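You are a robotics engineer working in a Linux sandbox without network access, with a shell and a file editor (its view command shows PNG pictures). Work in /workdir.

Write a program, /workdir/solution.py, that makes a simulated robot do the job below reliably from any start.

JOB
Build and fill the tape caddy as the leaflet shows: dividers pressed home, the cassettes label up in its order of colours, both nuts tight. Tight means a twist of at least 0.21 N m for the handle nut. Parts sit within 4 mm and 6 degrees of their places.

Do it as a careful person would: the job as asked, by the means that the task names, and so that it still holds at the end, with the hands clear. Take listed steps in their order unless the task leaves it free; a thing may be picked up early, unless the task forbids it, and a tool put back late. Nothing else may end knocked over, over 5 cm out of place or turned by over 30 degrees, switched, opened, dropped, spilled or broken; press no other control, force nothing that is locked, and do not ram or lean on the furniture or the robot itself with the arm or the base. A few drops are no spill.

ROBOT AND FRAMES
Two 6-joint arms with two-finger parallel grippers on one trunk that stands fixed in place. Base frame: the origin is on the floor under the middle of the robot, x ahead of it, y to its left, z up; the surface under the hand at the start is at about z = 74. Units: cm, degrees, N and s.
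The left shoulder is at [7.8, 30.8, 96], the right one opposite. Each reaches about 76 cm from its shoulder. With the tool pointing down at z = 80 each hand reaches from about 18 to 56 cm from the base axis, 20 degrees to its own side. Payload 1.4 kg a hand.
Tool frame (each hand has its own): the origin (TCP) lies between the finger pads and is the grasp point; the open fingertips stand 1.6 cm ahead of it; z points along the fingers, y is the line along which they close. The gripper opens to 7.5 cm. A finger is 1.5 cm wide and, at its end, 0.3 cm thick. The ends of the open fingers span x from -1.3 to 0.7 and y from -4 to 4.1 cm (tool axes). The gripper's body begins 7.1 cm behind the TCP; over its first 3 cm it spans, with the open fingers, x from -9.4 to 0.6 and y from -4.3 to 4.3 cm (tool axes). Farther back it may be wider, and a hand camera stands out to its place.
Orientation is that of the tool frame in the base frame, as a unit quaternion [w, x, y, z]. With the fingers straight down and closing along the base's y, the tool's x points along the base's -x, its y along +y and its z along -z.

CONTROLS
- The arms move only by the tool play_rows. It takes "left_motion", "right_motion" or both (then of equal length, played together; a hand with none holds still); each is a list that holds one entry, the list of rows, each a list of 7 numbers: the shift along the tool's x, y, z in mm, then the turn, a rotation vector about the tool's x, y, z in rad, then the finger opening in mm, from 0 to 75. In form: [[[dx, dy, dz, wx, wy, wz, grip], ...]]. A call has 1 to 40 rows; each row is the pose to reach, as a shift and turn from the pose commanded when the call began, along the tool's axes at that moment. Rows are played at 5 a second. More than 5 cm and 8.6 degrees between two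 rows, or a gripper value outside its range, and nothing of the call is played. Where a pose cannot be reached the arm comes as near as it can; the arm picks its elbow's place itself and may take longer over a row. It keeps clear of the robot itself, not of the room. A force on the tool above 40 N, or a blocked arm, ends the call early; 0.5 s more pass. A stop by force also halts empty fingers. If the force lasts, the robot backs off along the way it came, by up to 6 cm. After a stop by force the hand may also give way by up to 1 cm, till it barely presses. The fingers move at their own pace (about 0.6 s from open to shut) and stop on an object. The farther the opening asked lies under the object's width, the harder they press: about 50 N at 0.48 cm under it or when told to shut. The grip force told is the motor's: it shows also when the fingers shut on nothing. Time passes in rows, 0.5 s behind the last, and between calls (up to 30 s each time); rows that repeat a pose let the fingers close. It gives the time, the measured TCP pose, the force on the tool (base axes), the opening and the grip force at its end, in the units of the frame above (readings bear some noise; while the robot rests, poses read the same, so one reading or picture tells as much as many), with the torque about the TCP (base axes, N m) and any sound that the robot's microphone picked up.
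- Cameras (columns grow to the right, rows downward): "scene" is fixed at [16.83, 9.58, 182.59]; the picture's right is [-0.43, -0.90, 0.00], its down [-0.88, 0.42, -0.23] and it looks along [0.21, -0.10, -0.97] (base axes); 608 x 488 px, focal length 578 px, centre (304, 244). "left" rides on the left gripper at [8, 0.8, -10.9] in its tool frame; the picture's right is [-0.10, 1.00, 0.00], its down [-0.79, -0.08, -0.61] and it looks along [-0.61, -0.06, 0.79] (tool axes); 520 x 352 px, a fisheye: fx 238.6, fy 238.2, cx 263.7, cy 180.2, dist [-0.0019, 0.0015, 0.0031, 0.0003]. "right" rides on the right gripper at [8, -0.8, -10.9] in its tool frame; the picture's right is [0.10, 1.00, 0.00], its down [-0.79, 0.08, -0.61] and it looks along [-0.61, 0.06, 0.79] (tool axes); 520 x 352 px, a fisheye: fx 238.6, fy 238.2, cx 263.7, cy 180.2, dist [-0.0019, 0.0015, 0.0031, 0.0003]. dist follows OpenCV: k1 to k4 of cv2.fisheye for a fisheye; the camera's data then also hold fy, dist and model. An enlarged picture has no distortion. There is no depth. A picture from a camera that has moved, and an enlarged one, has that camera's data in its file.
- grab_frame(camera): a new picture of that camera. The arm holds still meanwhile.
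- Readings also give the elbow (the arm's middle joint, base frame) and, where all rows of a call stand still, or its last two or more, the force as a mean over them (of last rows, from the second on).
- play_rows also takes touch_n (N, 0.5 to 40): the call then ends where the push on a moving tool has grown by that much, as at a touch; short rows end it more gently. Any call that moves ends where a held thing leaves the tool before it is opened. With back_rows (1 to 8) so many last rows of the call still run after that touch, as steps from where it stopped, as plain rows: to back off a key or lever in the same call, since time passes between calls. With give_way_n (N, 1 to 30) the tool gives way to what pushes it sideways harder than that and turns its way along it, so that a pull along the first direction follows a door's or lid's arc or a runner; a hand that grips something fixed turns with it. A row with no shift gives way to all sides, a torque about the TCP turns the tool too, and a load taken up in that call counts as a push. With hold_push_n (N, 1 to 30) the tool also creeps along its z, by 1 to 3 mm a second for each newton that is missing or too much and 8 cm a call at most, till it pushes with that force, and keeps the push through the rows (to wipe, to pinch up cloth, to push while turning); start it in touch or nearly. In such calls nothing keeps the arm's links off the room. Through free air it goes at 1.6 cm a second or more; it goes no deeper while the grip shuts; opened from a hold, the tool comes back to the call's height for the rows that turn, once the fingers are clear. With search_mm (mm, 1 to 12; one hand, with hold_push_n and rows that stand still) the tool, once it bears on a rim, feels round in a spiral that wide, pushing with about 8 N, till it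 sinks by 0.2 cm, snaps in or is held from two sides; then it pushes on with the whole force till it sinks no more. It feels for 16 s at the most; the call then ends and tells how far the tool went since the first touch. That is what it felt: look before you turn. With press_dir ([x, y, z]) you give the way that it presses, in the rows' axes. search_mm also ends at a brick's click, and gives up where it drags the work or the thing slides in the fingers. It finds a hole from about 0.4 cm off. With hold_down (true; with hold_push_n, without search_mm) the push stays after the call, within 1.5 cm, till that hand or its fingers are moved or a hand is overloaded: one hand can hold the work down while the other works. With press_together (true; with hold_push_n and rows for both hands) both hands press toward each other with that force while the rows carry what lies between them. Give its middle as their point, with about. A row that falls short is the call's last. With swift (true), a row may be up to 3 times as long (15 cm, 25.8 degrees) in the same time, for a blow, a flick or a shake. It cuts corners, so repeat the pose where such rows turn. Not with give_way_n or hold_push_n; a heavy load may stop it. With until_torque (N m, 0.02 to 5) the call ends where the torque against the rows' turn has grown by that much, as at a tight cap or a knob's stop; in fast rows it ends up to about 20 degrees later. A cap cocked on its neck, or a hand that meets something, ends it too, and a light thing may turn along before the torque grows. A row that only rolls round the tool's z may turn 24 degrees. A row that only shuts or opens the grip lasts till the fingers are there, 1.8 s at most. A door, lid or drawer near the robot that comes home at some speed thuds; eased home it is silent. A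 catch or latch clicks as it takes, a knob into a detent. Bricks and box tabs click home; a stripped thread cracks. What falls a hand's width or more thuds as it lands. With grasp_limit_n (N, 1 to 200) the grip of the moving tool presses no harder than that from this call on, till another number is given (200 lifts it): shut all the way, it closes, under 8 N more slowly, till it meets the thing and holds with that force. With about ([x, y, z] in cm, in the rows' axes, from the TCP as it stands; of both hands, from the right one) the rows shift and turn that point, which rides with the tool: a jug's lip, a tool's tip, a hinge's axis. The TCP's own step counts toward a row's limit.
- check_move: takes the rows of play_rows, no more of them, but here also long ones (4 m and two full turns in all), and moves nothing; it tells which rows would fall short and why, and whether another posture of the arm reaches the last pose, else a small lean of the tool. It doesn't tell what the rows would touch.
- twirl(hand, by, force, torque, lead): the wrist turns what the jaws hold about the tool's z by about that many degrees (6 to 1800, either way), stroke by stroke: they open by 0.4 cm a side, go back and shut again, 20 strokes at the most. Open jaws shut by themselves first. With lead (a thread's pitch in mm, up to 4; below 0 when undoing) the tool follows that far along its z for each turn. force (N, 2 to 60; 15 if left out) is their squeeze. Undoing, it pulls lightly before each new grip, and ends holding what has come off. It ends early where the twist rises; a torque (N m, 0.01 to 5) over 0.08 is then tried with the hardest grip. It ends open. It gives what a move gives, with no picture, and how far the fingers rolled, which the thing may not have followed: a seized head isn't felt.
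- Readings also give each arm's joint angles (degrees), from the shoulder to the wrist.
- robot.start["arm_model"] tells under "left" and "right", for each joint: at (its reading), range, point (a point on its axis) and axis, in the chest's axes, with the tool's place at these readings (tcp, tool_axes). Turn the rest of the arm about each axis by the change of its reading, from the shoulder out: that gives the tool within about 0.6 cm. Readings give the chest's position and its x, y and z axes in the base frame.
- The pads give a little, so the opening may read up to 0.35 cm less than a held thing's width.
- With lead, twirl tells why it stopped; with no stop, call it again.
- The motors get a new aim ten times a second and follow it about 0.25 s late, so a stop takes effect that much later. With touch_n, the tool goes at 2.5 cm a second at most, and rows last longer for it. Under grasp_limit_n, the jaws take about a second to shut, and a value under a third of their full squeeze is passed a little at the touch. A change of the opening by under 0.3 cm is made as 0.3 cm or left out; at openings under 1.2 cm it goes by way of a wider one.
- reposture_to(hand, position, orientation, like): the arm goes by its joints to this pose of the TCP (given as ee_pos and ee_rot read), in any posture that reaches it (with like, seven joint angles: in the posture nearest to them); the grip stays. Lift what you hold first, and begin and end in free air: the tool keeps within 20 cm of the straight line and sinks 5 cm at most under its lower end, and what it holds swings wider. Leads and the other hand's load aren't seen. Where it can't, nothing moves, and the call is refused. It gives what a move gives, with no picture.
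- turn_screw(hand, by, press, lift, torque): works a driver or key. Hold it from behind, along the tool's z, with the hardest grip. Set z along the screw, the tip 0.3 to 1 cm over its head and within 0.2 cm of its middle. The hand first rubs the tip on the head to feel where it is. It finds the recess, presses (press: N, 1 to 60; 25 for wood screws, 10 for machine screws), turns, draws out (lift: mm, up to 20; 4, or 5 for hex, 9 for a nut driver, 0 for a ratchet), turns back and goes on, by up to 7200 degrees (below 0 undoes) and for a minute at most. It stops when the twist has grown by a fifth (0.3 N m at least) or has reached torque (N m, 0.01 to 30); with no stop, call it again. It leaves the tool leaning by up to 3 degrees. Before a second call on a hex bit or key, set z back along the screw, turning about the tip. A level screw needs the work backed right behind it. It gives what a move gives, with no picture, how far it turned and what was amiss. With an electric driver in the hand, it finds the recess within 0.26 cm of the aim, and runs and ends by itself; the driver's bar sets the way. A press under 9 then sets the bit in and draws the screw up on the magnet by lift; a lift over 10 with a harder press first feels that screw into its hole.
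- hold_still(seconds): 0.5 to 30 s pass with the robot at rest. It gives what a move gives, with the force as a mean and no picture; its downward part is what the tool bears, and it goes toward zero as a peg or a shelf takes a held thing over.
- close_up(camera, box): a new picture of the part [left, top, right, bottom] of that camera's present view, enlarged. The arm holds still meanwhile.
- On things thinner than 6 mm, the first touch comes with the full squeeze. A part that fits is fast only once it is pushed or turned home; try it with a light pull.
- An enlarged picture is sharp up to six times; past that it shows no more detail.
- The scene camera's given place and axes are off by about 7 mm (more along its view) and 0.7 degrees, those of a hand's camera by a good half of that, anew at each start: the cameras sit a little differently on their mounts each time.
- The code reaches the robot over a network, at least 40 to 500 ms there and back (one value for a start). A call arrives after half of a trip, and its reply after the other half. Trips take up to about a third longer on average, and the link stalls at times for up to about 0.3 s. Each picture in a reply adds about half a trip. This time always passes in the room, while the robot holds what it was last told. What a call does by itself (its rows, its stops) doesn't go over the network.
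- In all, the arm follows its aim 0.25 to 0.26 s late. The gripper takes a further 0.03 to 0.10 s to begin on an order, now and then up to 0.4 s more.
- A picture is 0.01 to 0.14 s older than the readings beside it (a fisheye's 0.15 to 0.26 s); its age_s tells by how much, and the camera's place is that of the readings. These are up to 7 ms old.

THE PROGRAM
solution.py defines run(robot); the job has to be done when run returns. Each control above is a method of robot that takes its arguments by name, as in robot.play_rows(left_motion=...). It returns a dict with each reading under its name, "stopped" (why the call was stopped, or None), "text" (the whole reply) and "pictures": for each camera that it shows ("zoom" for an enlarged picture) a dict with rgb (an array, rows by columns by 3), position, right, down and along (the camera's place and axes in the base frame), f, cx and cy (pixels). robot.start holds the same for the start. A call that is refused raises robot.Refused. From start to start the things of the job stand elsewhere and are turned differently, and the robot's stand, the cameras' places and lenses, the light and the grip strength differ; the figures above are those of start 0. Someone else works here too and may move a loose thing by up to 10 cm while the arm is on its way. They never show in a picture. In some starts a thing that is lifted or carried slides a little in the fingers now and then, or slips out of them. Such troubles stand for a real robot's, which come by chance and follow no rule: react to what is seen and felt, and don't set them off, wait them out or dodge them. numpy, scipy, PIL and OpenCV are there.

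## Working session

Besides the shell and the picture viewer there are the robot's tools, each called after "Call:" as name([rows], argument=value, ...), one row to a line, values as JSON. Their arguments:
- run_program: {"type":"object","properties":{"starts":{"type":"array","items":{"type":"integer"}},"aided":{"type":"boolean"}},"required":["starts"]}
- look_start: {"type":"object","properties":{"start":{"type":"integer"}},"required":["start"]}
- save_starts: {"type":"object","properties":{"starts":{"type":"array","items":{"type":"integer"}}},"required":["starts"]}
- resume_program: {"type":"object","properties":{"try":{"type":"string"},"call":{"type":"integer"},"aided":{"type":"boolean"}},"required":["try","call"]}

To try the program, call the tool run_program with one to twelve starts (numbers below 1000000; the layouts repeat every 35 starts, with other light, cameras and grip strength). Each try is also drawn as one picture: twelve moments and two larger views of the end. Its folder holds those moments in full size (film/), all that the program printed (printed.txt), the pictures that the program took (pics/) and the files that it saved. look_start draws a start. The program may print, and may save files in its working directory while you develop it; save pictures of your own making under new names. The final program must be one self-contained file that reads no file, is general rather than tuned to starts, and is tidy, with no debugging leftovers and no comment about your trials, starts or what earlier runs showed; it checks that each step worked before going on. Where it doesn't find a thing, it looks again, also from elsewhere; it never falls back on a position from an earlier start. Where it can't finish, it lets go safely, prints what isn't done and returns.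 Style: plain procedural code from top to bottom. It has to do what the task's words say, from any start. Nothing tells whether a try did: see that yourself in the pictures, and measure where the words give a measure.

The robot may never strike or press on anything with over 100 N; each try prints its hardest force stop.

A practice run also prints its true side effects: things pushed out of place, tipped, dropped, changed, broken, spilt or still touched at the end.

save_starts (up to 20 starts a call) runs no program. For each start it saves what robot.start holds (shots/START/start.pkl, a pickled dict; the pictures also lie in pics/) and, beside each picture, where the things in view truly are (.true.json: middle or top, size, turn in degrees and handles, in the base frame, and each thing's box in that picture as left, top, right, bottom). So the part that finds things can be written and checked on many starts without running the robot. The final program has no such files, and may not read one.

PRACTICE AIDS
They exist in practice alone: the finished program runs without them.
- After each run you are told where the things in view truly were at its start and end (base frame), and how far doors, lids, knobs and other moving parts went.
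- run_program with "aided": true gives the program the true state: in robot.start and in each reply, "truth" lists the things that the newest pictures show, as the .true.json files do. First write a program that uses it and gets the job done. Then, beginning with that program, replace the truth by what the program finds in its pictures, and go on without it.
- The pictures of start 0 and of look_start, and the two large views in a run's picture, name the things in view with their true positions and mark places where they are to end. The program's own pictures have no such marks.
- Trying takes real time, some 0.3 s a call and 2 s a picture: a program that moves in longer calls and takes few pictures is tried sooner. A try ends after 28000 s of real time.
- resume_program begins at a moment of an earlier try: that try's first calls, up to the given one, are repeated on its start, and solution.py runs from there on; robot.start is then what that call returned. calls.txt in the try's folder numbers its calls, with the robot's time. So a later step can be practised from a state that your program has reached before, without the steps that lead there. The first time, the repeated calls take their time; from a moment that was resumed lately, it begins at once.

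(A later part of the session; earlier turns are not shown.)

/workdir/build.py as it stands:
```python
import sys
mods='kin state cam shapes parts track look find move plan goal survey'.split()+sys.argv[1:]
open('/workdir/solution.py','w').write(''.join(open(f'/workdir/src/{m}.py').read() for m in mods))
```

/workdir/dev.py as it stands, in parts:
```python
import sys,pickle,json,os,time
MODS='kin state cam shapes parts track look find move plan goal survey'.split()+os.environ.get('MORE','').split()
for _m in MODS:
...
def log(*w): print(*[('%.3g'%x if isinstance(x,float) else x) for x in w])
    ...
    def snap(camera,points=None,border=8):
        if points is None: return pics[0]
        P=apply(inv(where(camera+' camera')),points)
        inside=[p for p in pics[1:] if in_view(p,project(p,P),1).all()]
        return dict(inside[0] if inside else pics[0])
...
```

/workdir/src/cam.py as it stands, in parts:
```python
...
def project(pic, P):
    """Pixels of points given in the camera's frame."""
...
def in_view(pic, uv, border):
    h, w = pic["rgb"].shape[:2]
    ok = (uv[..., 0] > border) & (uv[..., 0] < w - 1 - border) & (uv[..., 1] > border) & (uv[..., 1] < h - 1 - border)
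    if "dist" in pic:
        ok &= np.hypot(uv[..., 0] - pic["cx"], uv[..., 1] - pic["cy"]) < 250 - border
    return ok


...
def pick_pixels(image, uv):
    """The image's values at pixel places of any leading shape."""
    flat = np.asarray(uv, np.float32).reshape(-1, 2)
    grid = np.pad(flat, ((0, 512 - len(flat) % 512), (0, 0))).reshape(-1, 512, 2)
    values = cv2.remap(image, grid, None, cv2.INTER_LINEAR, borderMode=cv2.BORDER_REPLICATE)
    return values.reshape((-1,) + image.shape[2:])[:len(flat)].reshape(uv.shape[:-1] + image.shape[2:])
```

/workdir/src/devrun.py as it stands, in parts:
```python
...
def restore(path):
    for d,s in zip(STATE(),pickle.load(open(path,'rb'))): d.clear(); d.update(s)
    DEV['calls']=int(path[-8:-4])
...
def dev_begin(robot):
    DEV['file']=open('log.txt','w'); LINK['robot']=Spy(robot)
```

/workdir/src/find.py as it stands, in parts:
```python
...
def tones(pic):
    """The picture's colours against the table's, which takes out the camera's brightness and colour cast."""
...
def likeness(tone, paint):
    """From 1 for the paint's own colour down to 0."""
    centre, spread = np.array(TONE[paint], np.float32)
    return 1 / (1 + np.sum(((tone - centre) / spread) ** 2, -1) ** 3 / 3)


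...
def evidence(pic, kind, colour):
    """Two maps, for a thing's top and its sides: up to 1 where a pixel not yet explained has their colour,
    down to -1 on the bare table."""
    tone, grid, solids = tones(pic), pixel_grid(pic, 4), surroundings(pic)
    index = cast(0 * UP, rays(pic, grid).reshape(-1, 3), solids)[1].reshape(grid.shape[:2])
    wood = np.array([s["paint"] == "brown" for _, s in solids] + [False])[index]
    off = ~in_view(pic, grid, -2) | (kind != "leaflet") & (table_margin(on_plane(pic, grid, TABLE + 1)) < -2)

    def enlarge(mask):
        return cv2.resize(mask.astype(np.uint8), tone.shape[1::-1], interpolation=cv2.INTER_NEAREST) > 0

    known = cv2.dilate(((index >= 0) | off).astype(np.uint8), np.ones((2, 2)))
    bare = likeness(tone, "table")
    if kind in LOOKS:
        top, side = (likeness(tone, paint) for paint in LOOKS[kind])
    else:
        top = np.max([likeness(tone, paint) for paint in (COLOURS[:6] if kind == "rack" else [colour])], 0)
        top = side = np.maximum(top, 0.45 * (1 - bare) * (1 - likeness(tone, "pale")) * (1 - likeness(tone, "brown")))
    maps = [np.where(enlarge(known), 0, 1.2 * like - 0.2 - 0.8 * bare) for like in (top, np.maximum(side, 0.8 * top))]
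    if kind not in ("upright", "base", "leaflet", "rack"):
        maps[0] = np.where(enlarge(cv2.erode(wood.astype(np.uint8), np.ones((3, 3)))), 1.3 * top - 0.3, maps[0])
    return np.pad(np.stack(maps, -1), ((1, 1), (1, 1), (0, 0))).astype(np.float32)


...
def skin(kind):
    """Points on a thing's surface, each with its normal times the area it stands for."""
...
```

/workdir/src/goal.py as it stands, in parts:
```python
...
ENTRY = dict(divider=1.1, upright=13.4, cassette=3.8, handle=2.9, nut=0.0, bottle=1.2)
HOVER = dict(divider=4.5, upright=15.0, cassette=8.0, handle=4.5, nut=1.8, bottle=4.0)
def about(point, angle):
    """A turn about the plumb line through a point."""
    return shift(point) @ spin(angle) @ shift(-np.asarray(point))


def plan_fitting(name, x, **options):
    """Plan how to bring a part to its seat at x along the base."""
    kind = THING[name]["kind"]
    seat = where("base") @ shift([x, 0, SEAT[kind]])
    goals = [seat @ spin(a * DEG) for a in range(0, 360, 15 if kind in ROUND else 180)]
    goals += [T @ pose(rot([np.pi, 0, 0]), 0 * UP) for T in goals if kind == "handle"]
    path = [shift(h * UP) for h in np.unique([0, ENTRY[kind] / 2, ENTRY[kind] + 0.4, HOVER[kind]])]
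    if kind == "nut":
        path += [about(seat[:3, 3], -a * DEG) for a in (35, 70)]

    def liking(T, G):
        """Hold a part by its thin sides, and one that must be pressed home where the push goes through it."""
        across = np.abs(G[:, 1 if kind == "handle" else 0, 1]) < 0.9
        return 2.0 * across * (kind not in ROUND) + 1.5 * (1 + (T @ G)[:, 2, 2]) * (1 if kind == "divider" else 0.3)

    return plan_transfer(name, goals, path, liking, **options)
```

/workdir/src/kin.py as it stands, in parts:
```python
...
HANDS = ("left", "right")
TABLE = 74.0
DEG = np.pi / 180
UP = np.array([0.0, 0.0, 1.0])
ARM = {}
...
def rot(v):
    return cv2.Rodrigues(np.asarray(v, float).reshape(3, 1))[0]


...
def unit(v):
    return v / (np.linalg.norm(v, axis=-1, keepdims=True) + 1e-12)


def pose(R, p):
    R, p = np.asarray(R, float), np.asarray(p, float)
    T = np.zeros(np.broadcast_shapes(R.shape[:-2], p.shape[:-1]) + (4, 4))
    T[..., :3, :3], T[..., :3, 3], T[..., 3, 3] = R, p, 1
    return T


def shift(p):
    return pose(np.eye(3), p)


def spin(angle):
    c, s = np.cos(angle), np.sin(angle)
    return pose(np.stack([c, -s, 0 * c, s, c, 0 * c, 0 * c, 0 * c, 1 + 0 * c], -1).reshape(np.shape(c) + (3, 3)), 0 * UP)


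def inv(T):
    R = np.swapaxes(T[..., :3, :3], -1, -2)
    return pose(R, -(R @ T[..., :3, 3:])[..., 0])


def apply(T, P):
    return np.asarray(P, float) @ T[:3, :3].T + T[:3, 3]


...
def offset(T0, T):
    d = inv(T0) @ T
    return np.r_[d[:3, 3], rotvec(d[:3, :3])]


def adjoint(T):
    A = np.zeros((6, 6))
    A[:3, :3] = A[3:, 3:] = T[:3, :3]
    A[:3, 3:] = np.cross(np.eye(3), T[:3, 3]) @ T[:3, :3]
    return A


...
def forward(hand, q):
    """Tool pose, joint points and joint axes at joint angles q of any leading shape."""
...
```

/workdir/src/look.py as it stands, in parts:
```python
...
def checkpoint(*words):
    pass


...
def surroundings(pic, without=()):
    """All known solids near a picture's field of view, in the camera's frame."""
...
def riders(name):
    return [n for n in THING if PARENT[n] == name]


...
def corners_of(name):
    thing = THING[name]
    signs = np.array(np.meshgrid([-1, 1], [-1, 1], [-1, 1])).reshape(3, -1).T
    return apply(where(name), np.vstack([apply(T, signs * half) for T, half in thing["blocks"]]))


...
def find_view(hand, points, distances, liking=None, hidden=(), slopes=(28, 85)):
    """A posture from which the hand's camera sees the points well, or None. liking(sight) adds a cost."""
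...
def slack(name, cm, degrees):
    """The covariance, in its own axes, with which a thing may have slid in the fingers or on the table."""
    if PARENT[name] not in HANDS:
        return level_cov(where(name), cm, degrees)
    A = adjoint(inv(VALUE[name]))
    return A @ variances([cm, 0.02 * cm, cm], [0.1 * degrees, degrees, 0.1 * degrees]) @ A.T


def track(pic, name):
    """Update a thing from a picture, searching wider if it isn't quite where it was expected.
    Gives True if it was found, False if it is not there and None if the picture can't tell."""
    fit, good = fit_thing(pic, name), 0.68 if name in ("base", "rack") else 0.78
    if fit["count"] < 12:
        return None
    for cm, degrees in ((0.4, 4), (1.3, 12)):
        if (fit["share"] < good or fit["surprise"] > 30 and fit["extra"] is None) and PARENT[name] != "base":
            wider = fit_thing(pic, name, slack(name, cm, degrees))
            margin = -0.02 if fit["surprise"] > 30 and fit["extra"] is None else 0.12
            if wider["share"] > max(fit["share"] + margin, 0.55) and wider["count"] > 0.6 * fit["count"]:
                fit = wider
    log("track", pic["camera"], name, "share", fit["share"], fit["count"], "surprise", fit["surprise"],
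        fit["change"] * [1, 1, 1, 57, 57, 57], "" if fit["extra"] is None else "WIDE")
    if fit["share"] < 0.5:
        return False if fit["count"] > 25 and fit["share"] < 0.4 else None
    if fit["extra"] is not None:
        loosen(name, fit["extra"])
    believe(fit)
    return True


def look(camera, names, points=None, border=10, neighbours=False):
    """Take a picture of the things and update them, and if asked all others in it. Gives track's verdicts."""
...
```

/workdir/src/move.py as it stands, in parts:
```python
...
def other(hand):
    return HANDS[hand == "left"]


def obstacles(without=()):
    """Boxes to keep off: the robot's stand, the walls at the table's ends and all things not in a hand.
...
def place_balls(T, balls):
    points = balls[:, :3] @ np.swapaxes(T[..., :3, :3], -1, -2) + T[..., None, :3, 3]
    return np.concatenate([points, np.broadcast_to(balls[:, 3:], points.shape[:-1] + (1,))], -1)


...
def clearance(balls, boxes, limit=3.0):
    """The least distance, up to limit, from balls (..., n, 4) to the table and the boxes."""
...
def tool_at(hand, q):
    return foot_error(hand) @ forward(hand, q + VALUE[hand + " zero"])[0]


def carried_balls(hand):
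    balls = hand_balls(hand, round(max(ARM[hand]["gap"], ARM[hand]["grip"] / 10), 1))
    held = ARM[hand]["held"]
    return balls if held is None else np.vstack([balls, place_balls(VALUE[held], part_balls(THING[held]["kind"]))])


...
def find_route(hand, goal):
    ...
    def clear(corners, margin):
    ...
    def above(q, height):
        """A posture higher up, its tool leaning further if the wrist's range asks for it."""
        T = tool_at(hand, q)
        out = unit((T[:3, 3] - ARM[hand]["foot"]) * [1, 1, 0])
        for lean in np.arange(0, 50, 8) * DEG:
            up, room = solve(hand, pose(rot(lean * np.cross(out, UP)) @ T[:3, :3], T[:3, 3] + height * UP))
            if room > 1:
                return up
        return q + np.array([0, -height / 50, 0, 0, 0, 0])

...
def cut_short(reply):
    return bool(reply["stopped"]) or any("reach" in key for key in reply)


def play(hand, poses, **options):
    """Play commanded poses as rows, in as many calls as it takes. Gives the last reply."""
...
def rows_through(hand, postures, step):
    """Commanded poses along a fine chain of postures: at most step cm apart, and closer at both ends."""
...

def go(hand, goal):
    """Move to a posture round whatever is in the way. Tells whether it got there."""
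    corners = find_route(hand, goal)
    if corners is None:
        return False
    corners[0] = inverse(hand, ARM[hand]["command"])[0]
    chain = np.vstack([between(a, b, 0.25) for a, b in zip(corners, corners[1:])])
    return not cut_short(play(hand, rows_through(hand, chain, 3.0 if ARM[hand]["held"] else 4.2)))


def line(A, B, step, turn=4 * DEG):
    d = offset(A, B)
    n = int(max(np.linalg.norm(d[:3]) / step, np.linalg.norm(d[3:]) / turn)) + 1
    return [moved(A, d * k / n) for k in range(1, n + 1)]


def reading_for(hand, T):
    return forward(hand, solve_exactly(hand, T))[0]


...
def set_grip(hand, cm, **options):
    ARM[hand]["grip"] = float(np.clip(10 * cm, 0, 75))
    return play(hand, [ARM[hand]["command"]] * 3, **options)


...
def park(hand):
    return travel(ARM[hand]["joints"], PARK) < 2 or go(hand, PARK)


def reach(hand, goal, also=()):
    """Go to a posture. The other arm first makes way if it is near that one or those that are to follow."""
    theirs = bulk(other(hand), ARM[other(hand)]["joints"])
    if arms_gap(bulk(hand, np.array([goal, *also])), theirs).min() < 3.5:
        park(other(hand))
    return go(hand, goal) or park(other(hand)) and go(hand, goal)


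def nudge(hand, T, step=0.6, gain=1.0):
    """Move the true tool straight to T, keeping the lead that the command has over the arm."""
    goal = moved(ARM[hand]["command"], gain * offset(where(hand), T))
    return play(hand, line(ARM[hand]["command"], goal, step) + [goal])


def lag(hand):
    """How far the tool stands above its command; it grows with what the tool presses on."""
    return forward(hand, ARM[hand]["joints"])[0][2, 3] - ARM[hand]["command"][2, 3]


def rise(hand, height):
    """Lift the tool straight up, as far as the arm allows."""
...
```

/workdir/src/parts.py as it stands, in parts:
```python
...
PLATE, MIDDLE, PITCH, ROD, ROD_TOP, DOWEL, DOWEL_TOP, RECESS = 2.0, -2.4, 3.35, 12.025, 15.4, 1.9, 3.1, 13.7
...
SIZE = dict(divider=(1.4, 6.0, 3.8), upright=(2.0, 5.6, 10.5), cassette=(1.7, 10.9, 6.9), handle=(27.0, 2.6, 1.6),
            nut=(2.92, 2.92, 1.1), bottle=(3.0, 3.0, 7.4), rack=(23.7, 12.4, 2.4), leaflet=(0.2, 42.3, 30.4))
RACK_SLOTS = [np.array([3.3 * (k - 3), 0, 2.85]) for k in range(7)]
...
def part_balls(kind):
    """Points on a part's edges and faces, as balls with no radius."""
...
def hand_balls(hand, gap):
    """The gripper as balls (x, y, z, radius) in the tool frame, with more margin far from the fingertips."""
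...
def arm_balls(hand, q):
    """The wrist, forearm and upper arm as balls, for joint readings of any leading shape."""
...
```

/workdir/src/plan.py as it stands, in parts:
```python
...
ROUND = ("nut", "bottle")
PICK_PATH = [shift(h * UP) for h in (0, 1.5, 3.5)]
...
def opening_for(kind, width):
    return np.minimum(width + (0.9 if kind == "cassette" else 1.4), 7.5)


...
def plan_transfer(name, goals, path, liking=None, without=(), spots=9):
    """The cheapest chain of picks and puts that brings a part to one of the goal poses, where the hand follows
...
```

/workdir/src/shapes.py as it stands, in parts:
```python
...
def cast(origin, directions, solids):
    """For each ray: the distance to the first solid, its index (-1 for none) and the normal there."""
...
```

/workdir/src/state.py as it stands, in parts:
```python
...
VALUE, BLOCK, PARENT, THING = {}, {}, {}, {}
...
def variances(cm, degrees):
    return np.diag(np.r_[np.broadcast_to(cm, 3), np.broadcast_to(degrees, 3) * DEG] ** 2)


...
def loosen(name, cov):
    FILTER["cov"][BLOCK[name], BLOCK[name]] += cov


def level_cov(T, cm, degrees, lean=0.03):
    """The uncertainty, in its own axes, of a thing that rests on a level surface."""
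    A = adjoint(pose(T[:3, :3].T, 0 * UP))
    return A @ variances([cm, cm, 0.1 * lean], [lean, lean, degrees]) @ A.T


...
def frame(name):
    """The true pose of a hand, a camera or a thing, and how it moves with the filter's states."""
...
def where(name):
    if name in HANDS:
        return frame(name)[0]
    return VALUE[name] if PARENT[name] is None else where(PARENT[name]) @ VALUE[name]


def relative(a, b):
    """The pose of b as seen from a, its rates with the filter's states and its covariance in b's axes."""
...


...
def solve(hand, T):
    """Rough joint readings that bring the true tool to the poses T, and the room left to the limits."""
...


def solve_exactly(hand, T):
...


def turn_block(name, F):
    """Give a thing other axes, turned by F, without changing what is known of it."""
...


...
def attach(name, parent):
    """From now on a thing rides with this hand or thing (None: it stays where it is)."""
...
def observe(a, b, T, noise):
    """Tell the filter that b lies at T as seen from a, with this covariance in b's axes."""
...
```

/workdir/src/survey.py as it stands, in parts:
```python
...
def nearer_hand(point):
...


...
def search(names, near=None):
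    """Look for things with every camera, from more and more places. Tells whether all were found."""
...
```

View /workdir/start0/pics/000_scene.png

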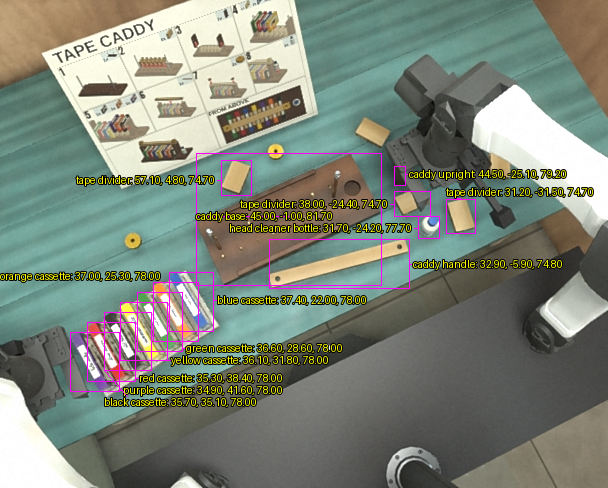

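```bash
cd /workdir && python - <<'E'
import re
def sub(f,a,b):
    s=open(f).read(); assert s.count(a)==1,(f,a,s.count(a)); open(f,'w').write(s.replace(a,b))
sub('src/parts.py','leaflet=(0.2, 42.3, 30.4)','leaflet=(0.2, 41.7, 29.8)')
sub('src/find.py','''wood = np.array([s["paint"] == "brown" for _, s in solids] + [False])[index]''','''wood = np.array([s["paint"] == "brown" and s["reach"] > 15 for _, s in solids] + [False])[index]''')
sub('src/look.py','''    if fit["count"] < 12:
        return None
''','''    if fit["count"] < 12:
        return False if vanished(pic, name) else None
''')
sub('src/look.py','''        return False if fit["count"] > 25 and fit["share"] < 0.4 else None
''','''        return False if fit["count"] > 25 and fit["share"] < 0.4 or vanished(pic, name) else None
''')
sub('src/look.py','''def track(pic, name):''','''def vanished(pic, name):
    """Whether the bare table shows where a thing should be."""
    P = apply(relative(pic["camera"] + " camera", name)[0], skin(THING[name]["kind"])[0])
    P = P + 0.25 * (P.mean(0) - P)
    uv, depth = project(pic, P), cast(0 * UP, unit(P), surroundings(pic, [name]))[0]
    seen = (P[:, 2] > 2) & in_view(pic, uv, 4) & (depth > np.linalg.norm(P, axis=1))
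    return seen.mean() > 0.4 and np.mean(likeness(pick_pixels(tones(pic), uv[seen]), "table") > 0.5) > 0.4


def track(pic, name):''')
sub('src/move.py','''def go(hand, goal):
    """Move to a posture round whatever is in the way. Tells whether it got there."""''','''def go(hand, goal, short=0):
    """Move to a posture round whatever is in the way, or to so many cm short of it. Tells whether it got there."""''')
sub('src/move.py','''    return not cut_short(play(hand, rows_through(hand, chain, 3.0 if ARM[hand]["held"] else 4.2)))''','''    chain = chain[:max(len(chain) - 4 * short, 0)]
    return len(chain) == 0 or not cut_short(play(hand, rows_through(hand, chain, 3.0 if ARM[hand]["held"] else 4.2)))''')
sub('src/move.py','def reach(hand, goal, also=()):','def reach(hand, goal, also=(), short=0):')
sub('src/move.py','return go(hand, goal) or park(other(hand)) and go(hand, goal)','return go(hand, goal, short) or park(other(hand)) and go(hand, goal, short)')
sub('src/kin.py','''def spin(angle):''','''def up(height):
    return shift(np.multiply.outer(height, UP))


def spin(angle):''')
sub('src/move.py','''        """A posture higher up, its tool leaning further if the wrist's range asks for it."""
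        T = tool_at(hand, q)
        out = unit((T[:3, 3] - ARM[hand]["foot"]) * [1, 1, 0])
        for lean in np.arange(0, 50, 8) * DEG:
            up, room = solve(hand, pose(rot(lean * np.cross(out, UP)) @ T[:3, :3], T[:3, 3] + height * UP))
            if room > 1:
                return up
''','''        """A posture higher up, its tool leaning further if the wrist's range asks for it."""
        T = tool_at(hand, q)
        out = unit((T[:3, 3] - ARM[hand]["foot"]) * [1, 1, 0])
        for lean in np.arange(0, 50, 8) * DEG:
            higher, room = solve(hand, pose(rot(lean * np.cross(out, UP)) @ T[:3, :3], T[:3, 3] + height * UP))
            if room > 1:
                return higher
''')
E
cat > src/act.py <<'E'


# ---------------------------------------------------------------- picking up and putting down

SQUEEZE = dict(divider=200, upright=200, handle=200, cassette=20, nut=30, bottle=12)


def settle(hand, goal, points, tolerance):
    """Correct the tool's pose till points that ride with it are this near to their places."""
    for _ in range(7):
        points_now, wanted = apply(where(hand), points), apply(goal, points)
        miss = np.linalg.norm((points_now - wanted) * [1, 1, 0.3], axis=1).max()
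        log("settle", miss, (points_now - wanted).mean(0) * 10, "lead", (forward(hand, ARM[hand]["joints"])[0] - ARM[hand]["command"])[:3, 3] * 10)
        if miss < tolerance:
            return True
        nudge(hand, goal, gain=1.0 if miss > 0.3 else 0.75)
        tolerance *= 1.12
    return False


def sink(hand, depth, step=0.5):
    """Move the command straight down, whatever the tool meets."""
    T = where(hand)
    goal = ARM[hand]["command"] @ inv(reading_for(hand, T)) @ reading_for(hand, up(-depth) @ T)
    return play(hand, line(ARM[hand]["command"], goal, step) + [goal])


def workable(hand, T, path, name, opening):
    """Whether the arm can follow a path without the gripper or the arm touching other things."""
    there = np.array(path) @ T
    q, room = solve(hand, there)
    balls = [place_balls(there, hand_balls(hand, round(opening, 1))), arm_balls(hand, q)[..., :5, :]]
    return room.min() > 0.3 and clearance(np.concatenate(balls, -2), obstacles([name])).min() > 0.03


def hover_height(hand, T, least):
    """The lowest height over a tool pose at which the hand is in free air, or the freest within reach."""
    heights = least + np.arange(0, 7, 0.75)
    q, room = solve(hand, up(heights) @ T)
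    gap = clearance(place_balls(up(heights) @ T, carried_balls(hand)), obstacles(), 1.5)
    return heights[np.argmax(np.where(np.minimum.accumulate(room) > 0.5, gap, -9))]


def holding(name):
    hand = PARENT[name]
    return name in THING and hand in HANDS and ARM[hand]["gap"] > THING[name]["width"] - 0.5


def forget(name):
    """A thing isn't where it was thought to be: from now on its place is unknown."""
    log("LOST", name)
    LAST_SEEN[name] = where(name)[:3, 3] * [1, 1, 0] + TABLE * UP
    for rider in riders(name):
        attach(rider, None)
    if PARENT[name] in HANDS:
        ARM[PARENT[name]]["held"] = None
    PARENT[name] = None
    del THING[name]


LAST_SEEN = {}


def check_things(camera, names, **options):
    """Look, and forget the things that are gone. Tells whether all are still there."""
    gone = [name for name, verdict in look(camera, names, **options).items()
            if verdict is False and PARENT[name] is None and name not in ("base", "rack")]
    for name in gone:
        forget(name)
    return not gone


def check_hold(name):
    """Look how a part lies in the fingers now. Tells whether it is still there."""
    if holding(name):
        loosen(name, slack(name, 0.06, 0.8))
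        if look(PARENT[name], [name])[name] is not False or holding(name):
            return True
    forget(name)
    return False


def pick(name, hand, start, G, width):
    """Grip a part and lift it. Tells whether that worked."""
    kind, a = THING[name]["kind"], ARM[hand]
    turn_block(name, pose((inv(where(name)) @ start)[:3, :3], 0 * UP) if kind in ROUND else np.eye(4))
    a["grip"] = 10 * opening_for(kind, width)
    tips = np.array([(0, s * a["grip"] / 20, 1.5) for s in (-1, 1)])
    for short in (12, 0):
        T = where(name) @ G
        height = hover_height(hand, T, 2.0)
        if not reach(hand, solve_exactly(hand, up(height) @ T), [solve_exactly(hand, T)], short):
            return False
        loosen(name, slack(name, 0.03, 0.3))
        if not check_things(hand, [name], neighbours=True, border=120 if short else 30):
            return False
        if not workable(hand, where(name) @ G, PICK_PATH, name, a["grip"] / 10):
            log("not workable")
            return False
    settle(hand, up(height) @ where(name) @ G, tips, 0.15)
    for level in np.linspace(height, 0, int(height / 1.3) + 2)[1:]:
        nudge(hand, up(level) @ where(name) @ G)
        if lag(hand) > 0.5:
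            log("BLOCKED on pick", level, lag(hand))
            rise(hand, height)
            return False
    look(hand, [name])
    settle(hand, where(name) @ G, tips, 0.12)
    set_grip(hand, 0, grasp_limit_n=SQUEEZE[kind])
    log("gripped", name, a["gap"], width)
    if not width - 0.4 < a["gap"] < width + 0.25:
        set_grip(hand, opening_for(kind, width))
        loosen(name, slack(name, 0.4, 6))
        rise(hand, height)
        return False
    take_hold(name, hand, width)
    rise(hand, 8.5 if kind == "cassette" else 3.5)
    return check_hold(name)


def take_hold(name, hand, width):
    """Tell the filter that the fingers have shut on a part, which lies flat and centred between them."""
    attach(name, hand)
    ARM[hand]["held"], THING[name]["width"] = name, width
    T = VALUE[name]
    A = adjoint(inv(T))
    loosen(name, A @ variances([0.05, 0.3, 0.05], [3, 0.7, 3]) @ A.T)
    axis = T[:3, np.argmax(np.abs(T[1, :3]))]
    T = pose(rot(np.cross(axis * np.sign(axis[1]), [0, 1, 0])), 0 * UP) @ T
    observe(hand, name, shift([0, -T[1, 3], 0]) @ T, A @ variances([5, 0.04, 5], [0.4, 30, 0.4]) @ A.T)


def let_go(name, parent, rest, noise):
    """Open the fingers; the part then rests at about this pose in its new parent's frame. Lifts the hand clear."""
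    hand = PARENT[name]
    attach(name, parent)
    loosen(name, variances(0.1, 1.5))
    observe(parent, name, rest, noise)
    ARM[hand]["held"] = None
    set_grip(hand, opening_for(THING[name]["kind"], THING[name]["width"]))
    rise(hand, hover_height(hand, where(hand), 3.0) + 0.5)


def put(name, goal):
    """Set a held part down on the table."""
    hand = PARENT[name]

    def at(height):
        return up(height) @ goal @ inv(VALUE[name])

    if not reach(hand, solve_exactly(hand, at(hover_height(hand, at(0), 2.5))), [solve_exactly(hand, at(0))]):
        return holding(name) and False or check_hold(name) and False
    if not check_hold(name):
        return False
    nudge(hand, at(0.6), 1.0)
    settle(hand, at(0.6), apply(VALUE[name], part_balls(THING[name]["kind"])[::5, :3]), 0.2)
    free = lag(hand)
    for _ in range(6):
        sink(hand, 0.25, 0.15)
        log("put", where(name)[2, 3] - goal[2, 3], lag(hand) - free)
        if lag(hand) > free + 0.2 and where(name)[2, 3] < goal[2, 3] + 0.3:
            break
    let_go(name, None, goal, level_cov(goal, 5, 30))
    check_things(hand, [name], border=30)
    return True
E
cat > src/fit.py <<'E'


# ---------------------------------------------------------------- fitting a part to the base

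def lower_corners(name):
    corners = corners_of(name)
    return corners[np.argsort(corners[:, 2])[:4]]


def doubt(name):
    """The standard error, sideways, of a held part's lower corners against the base."""
    T, _, cov = relative("base", name)
    J = [T[:2, :3] @ np.c_[np.eye(3), -np.cross(np.eye(3), p)] for p in apply(inv(where(name)), lower_corners(name))]
    return max(np.linalg.eigvalsh(j @ cov @ j.T).max() for j in J) ** 0.5


def watch(name, seat):
    """Bring the free hand's camera to where it sees a held part from the side. Tells whether it got there."""
    hand, points = PARENT[name], lower_corners(name)
    own = unit((points.mean(0) - where(hand + " camera")[:3, 3]) * [1, 1, 0])
    ARM[hand]["claims"] = [solve_exactly(hand, up(h) @ where("base") @ seat @ inv(VALUE[name])) for h in (0, 3)]
    ARM[other(hand)]["grip"] = 75.0
    q = find_view(other(hand), points, (20, 34), lambda sight: 3 * (sight @ own) ** 2, [name], (15, 60))
    there = q is not None and go(other(hand), q)
    ARM[hand]["claims"] = []
    return there


def sight_in(name, seat, cameras):
    """Measure where a held part stands against the base."""
    for camera in cameras:
        points = lower_corners(name)
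        points = np.vstack([corners_of(name), points - 2.0 * UP])
        if camera in HANDS:
            look(camera, ["base", name], points, 200)
        look(camera, ["base", name], points, 40 if camera == "scene" else 25)
        log("sighted", camera, "doubt %.3f" % doubt(name), offset(seat, relative("base", name)[0]) * [1, 1, 1, 57, 57, 57])


def fit(name, goal):
    """Lower a held part into its seat and let go. Tells whether it went home."""
    hand, kind = PARENT[name], THING[name]["kind"]
    seat = inv(where("base")) @ goal

    def at(height):
        return up(height) @ where("base") @ seat @ inv(VALUE[name])

    def height():
        return relative("base", name)[0][2, 3] - seat[2, 3]

    def line_up(level, tolerance):
        settle(hand, at(level), apply(inv(where(hand)), lower_corners(name)), tolerance)

    there = reach(hand, solve_exactly(hand, at(HOVER[kind])), [solve_exactly(hand, at(0))])
    if not check_hold(name) or not there:
        return False
    sight_in(name, seat, [hand])
    if not workable(hand, at(0), fitting_path(kind, goal), name, opening_for(kind, THING[name]["width"])):
        log("not workable")
        return False
    cameras, stops = [hand, "scene"], [ENTRY[kind]] + ([1.1] if kind == "upright" else [])
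    line_up(HOVER[kind], 0.2)
    for attempt in range(4):
        for entry, end in zip(stops, stops[1:] + [0]):
            if height() > entry + 1.0 and entry == stops[0]:
                nudge(hand, at(entry + 0.45), 0.8)
            sight_in(name, seat, cameras)
            if len(cameras) == 2 and (attempt or doubt(name) > 0.03) and watch(name, seat):
                cameras.append(other(hand))
                sight_in(name, seat, cameras[2:])
            line_up(entry + 0.3, 0.06 if entry == stops[0] else 0.12)
            free, floor = lag(hand), end + 0.6 if end else -0.3
            while height() > floor + 0.15 and lag(hand) < free + 0.5 and holding(name):
                reply = sink(hand, np.clip(height() - floor, 0.2, 0.45 if height() > entry - 0.7 else 1.2), 0.25)
                log("sink", height(), lag(hand) - free, reply[hand + "_force"], offset(seat, relative("base", name)[0]) * [10, 10, 10, 57, 57, 57])
                if height() < 0.25 and lag(hand) > free + 0.2 and kind != "divider":
                    break
            if height() > (end + 0.9 if end else 0.7 if kind in ("divider", "upright") else 0.35):
                break
        else:
            if kind in ("divider", "upright"):
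                press(name, seat)
            let_go(name, "base", seat, variances(0.05, 0.5 if kind not in ROUND else [0.5, 0.5, 30]))
            sight_in(name, seat, cameras)
            log("FITTED", name, offset(seat, VALUE[name]) * [10, 10, 10, 57, 57, 57])
            return True
        log("BLOCKED", name, height())
        if not holding(name):
            forget(name)
            return False
        sink(hand, -0.9 - lag(hand))
        stops = [entry for entry in stops if entry < height() + 0.5]
        loosen(name, slack(name, 0.1, 1.5))
        loosen("base", slack("base", 0.1, 0.3))
    return False


def press(name, seat):
    """Push a held part home. Tells whether it was heard to snap."""
    hand = PARENT[name]
    for _ in range(12):
        reply = sink(hand, 0.3, 0.15)
        log("press", relative("base", name)[0][2, 3] - seat[2, 3], lag(hand), reply[hand + "_force"], reply.get("heard"))
        if reply.get("heard") or reply["stopped"] or reply[hand + "_force"][2] > 31:
            break
    sink(hand, 0.15 - lag(hand))


def orient(name):
    """Look at a divider's or an upright's end faces till it is known which one has the dowel holes."""
    half = np.array(SIZE[THING[name]["kind"]]) / 2
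    for k in range(8):
        if name not in THING or THING[name].get("oriented"):
            return name in THING
        T = where(name)
        hand = nearer_hand(T[:3, 3]) if k % 4 < 3 else other(nearer_hand(T[:3, 3]))
        side = np.sign(T[2, 2]) if abs(T[2, 2]) > 0.7 else np.sign(T[:3, 2] @ (ARM[hand]["foot"] - T[:3, 3])) * (-1) ** k
        face = apply(T, [(0, y, side * half[2]) for y in (-2.2, -1.0, 1.0, 2.2)])
        q = find_view(hand, face, (16, 30), lambda sight: 8 * np.maximum(0.6 + side * sight @ T[:3, 2], 0), [name], (25, 88))
        if q is not None and reach(hand, q):
            check_things(hand, [name], border=25)
    return False


def install(name, x):
    """Bring a part to its seat at x along the base, with as many regrasps as it takes. Tells whether it is there."""
    steps = []
    for _ in range(14):
        if name not in THING and not search([name], LAST_SEEN.get(name)):
            return False
        if THING[name]["kind"] in ("divider", "upright") and not orient(name):
            continue
        cost, steps = plan_fitting(name, x)
        log("PLAN", name, cost, [(s[0], s[3], s[4][:3, 3].round(1).tolist()) for s in steps])
        if not steps:
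            return False
        hand, start, G, width, goal = steps[0]
        if not holding(name) and not pick(name, hand, start, G, width):
            continue
        if len(steps) > 1:
            put(name, goal)
        elif fit(name, goal):
            return True
    return False
E
python - <<'E'
s=open('/workdir/src/goal.py').read()
s=s.replace('''def plan_fitting(name, x, **options):''','''def fitting_path(kind, seat):
    """The moves, from its seat, that a part makes on its way in."""
    path = [up(h) for h in np.unique([0, ENTRY[kind] / 2, ENTRY[kind] + 0.4, HOVER[kind]])]
    return path + [about(seat[:3, 3], -a * DEG) for a in (35, 70) if kind == "nut"]


def plan_fitting(name, x, **options):''')
s=s.replace('''    path = [shift(h * UP) for h in np.unique([0, ENTRY[kind] / 2, ENTRY[kind] + 0.4, HOVER[kind]])]
    if kind == "nut":
        path += [about(seat[:3, 3], -a * DEG) for a in (35, 70)]
''','')
s=s.replace('plan_transfer(name, goals, path, liking','plan_transfer(name, goals, fitting_path(kind, seat), liking')
open('/workdir/src/goal.py','w').write(s)
E
sed -i 's/goal survey/goal survey act fit/' build.py dev.py
cat > src/exp6.py <<'E'
def run(robot):
    dev_begin(robot); restore('/workdir/runs/014_start0/state0037.pkl')
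    try:
        for k,name in enumerate(['divider 5','divider 6']):
            log('INSTALL',name,install(name,MIDDLE+PITCH*(k-2.5))); checkpoint()
    except Exception: log(traceback.format_exc())
E
python build.py devrun exp6
```

```text
(no output)
```

Call:
resume_program(try="014_start0", call=37)

```text
start 0: the program ran to its end; ended at 406 s after 235 calls; force stops 1, the hardest at 54 N; side effects: none; picture: runs/015_start0/film.png
truly, at the start (base frame, cm): caddy base middle [45.0, -1.0, 81.7], turned -90.0 degrees; caddy upright middle [44.5, -25.1, 79.2], turned -116.0 degrees; caddy upright middle [44.5, -33.1, 79.2], turned -112.0 degrees; caddy handle middle [32.9, -5.9, 74.8], turned 80.0 degrees; head cleaner bottle middle [31.7, -24.2, 77.7], turned -170.0 degrees; green cassette middle [36.6, 28.6, 78.0], turned -83.0 degrees; red cassette middle [35.3, 38.4, 78.0], turned -83.0 degrees; blue cassette middle [37.4, 22.0, 78.0], turned -83.0 degrees; yellow cassette middle [36.1, 31.8, 78.0], turned -83.0 degrees; purple cassette middle [34.9, 41.6, 78.0], turned -83.0 degrees; orange cassette middle [37.0, 25.3, 78.0], turned -83.0 degrees; black cassette middle [35.7, 35.1, 78.0], turned -83.0 degrees; tape divider middle [38.0, -24.4, 74.7], turned 0.0 degrees; tape divider middle [54.5, -38.0, 74.7], turned 166.0 degrees; tape divider middle [31.2, -31.5, 74.7], turned -102.0 degrees; tape divider middle [57.1, 4.8, 74.7], turned 44.0 degrees
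truly, at the end (base frame, cm): caddy base middle [45.0, -1.0, 81.7], turned -90.0 degrees; caddy upright middle [44.5, -25.1, 79.2], turned -116.0 degrees; caddy upright middle [44.5, -33.1, 79.2], turned -112.0 degrees; caddy handle middle [32.9, -5.9, 74.8], turned 80.0 degrees; head cleaner bottle middle [31.7, -24.2, 77.7], turned -170.0 degrees; green cassette middle [36.6, 28.6, 78.0], turned -83.0 degrees; red cassette middle [35.3, 38.4, 78.0], turned -83.0 degrees; blue cassette middle [37.4, 22.0, 78.0], turned -83.0 degrees; yellow cassette middle [36.1, 31.8, 78.0], turned -83.0 degrees; purple cassette middle [34.9, 41.6, 78.0], turned -83.0 degrees; orange cassette middle [37.0, 25.3, 78.0], turned -83.0 degrees; black cassette middle [35.7, 35.1, 78.0], turned -83.0 degrees; tape divider middle [45.0, 9.8, 77.9], turned -89.0 degrees; tape divider middle [54.5, -38.0, 74.7], turned 166.0 degrees; tape divider middle [44.5, 6.4, 79.0], turned -90.0 degrees; tape divider middle [57.1, 4.8, 74.7], turned 44.0 degrees
```

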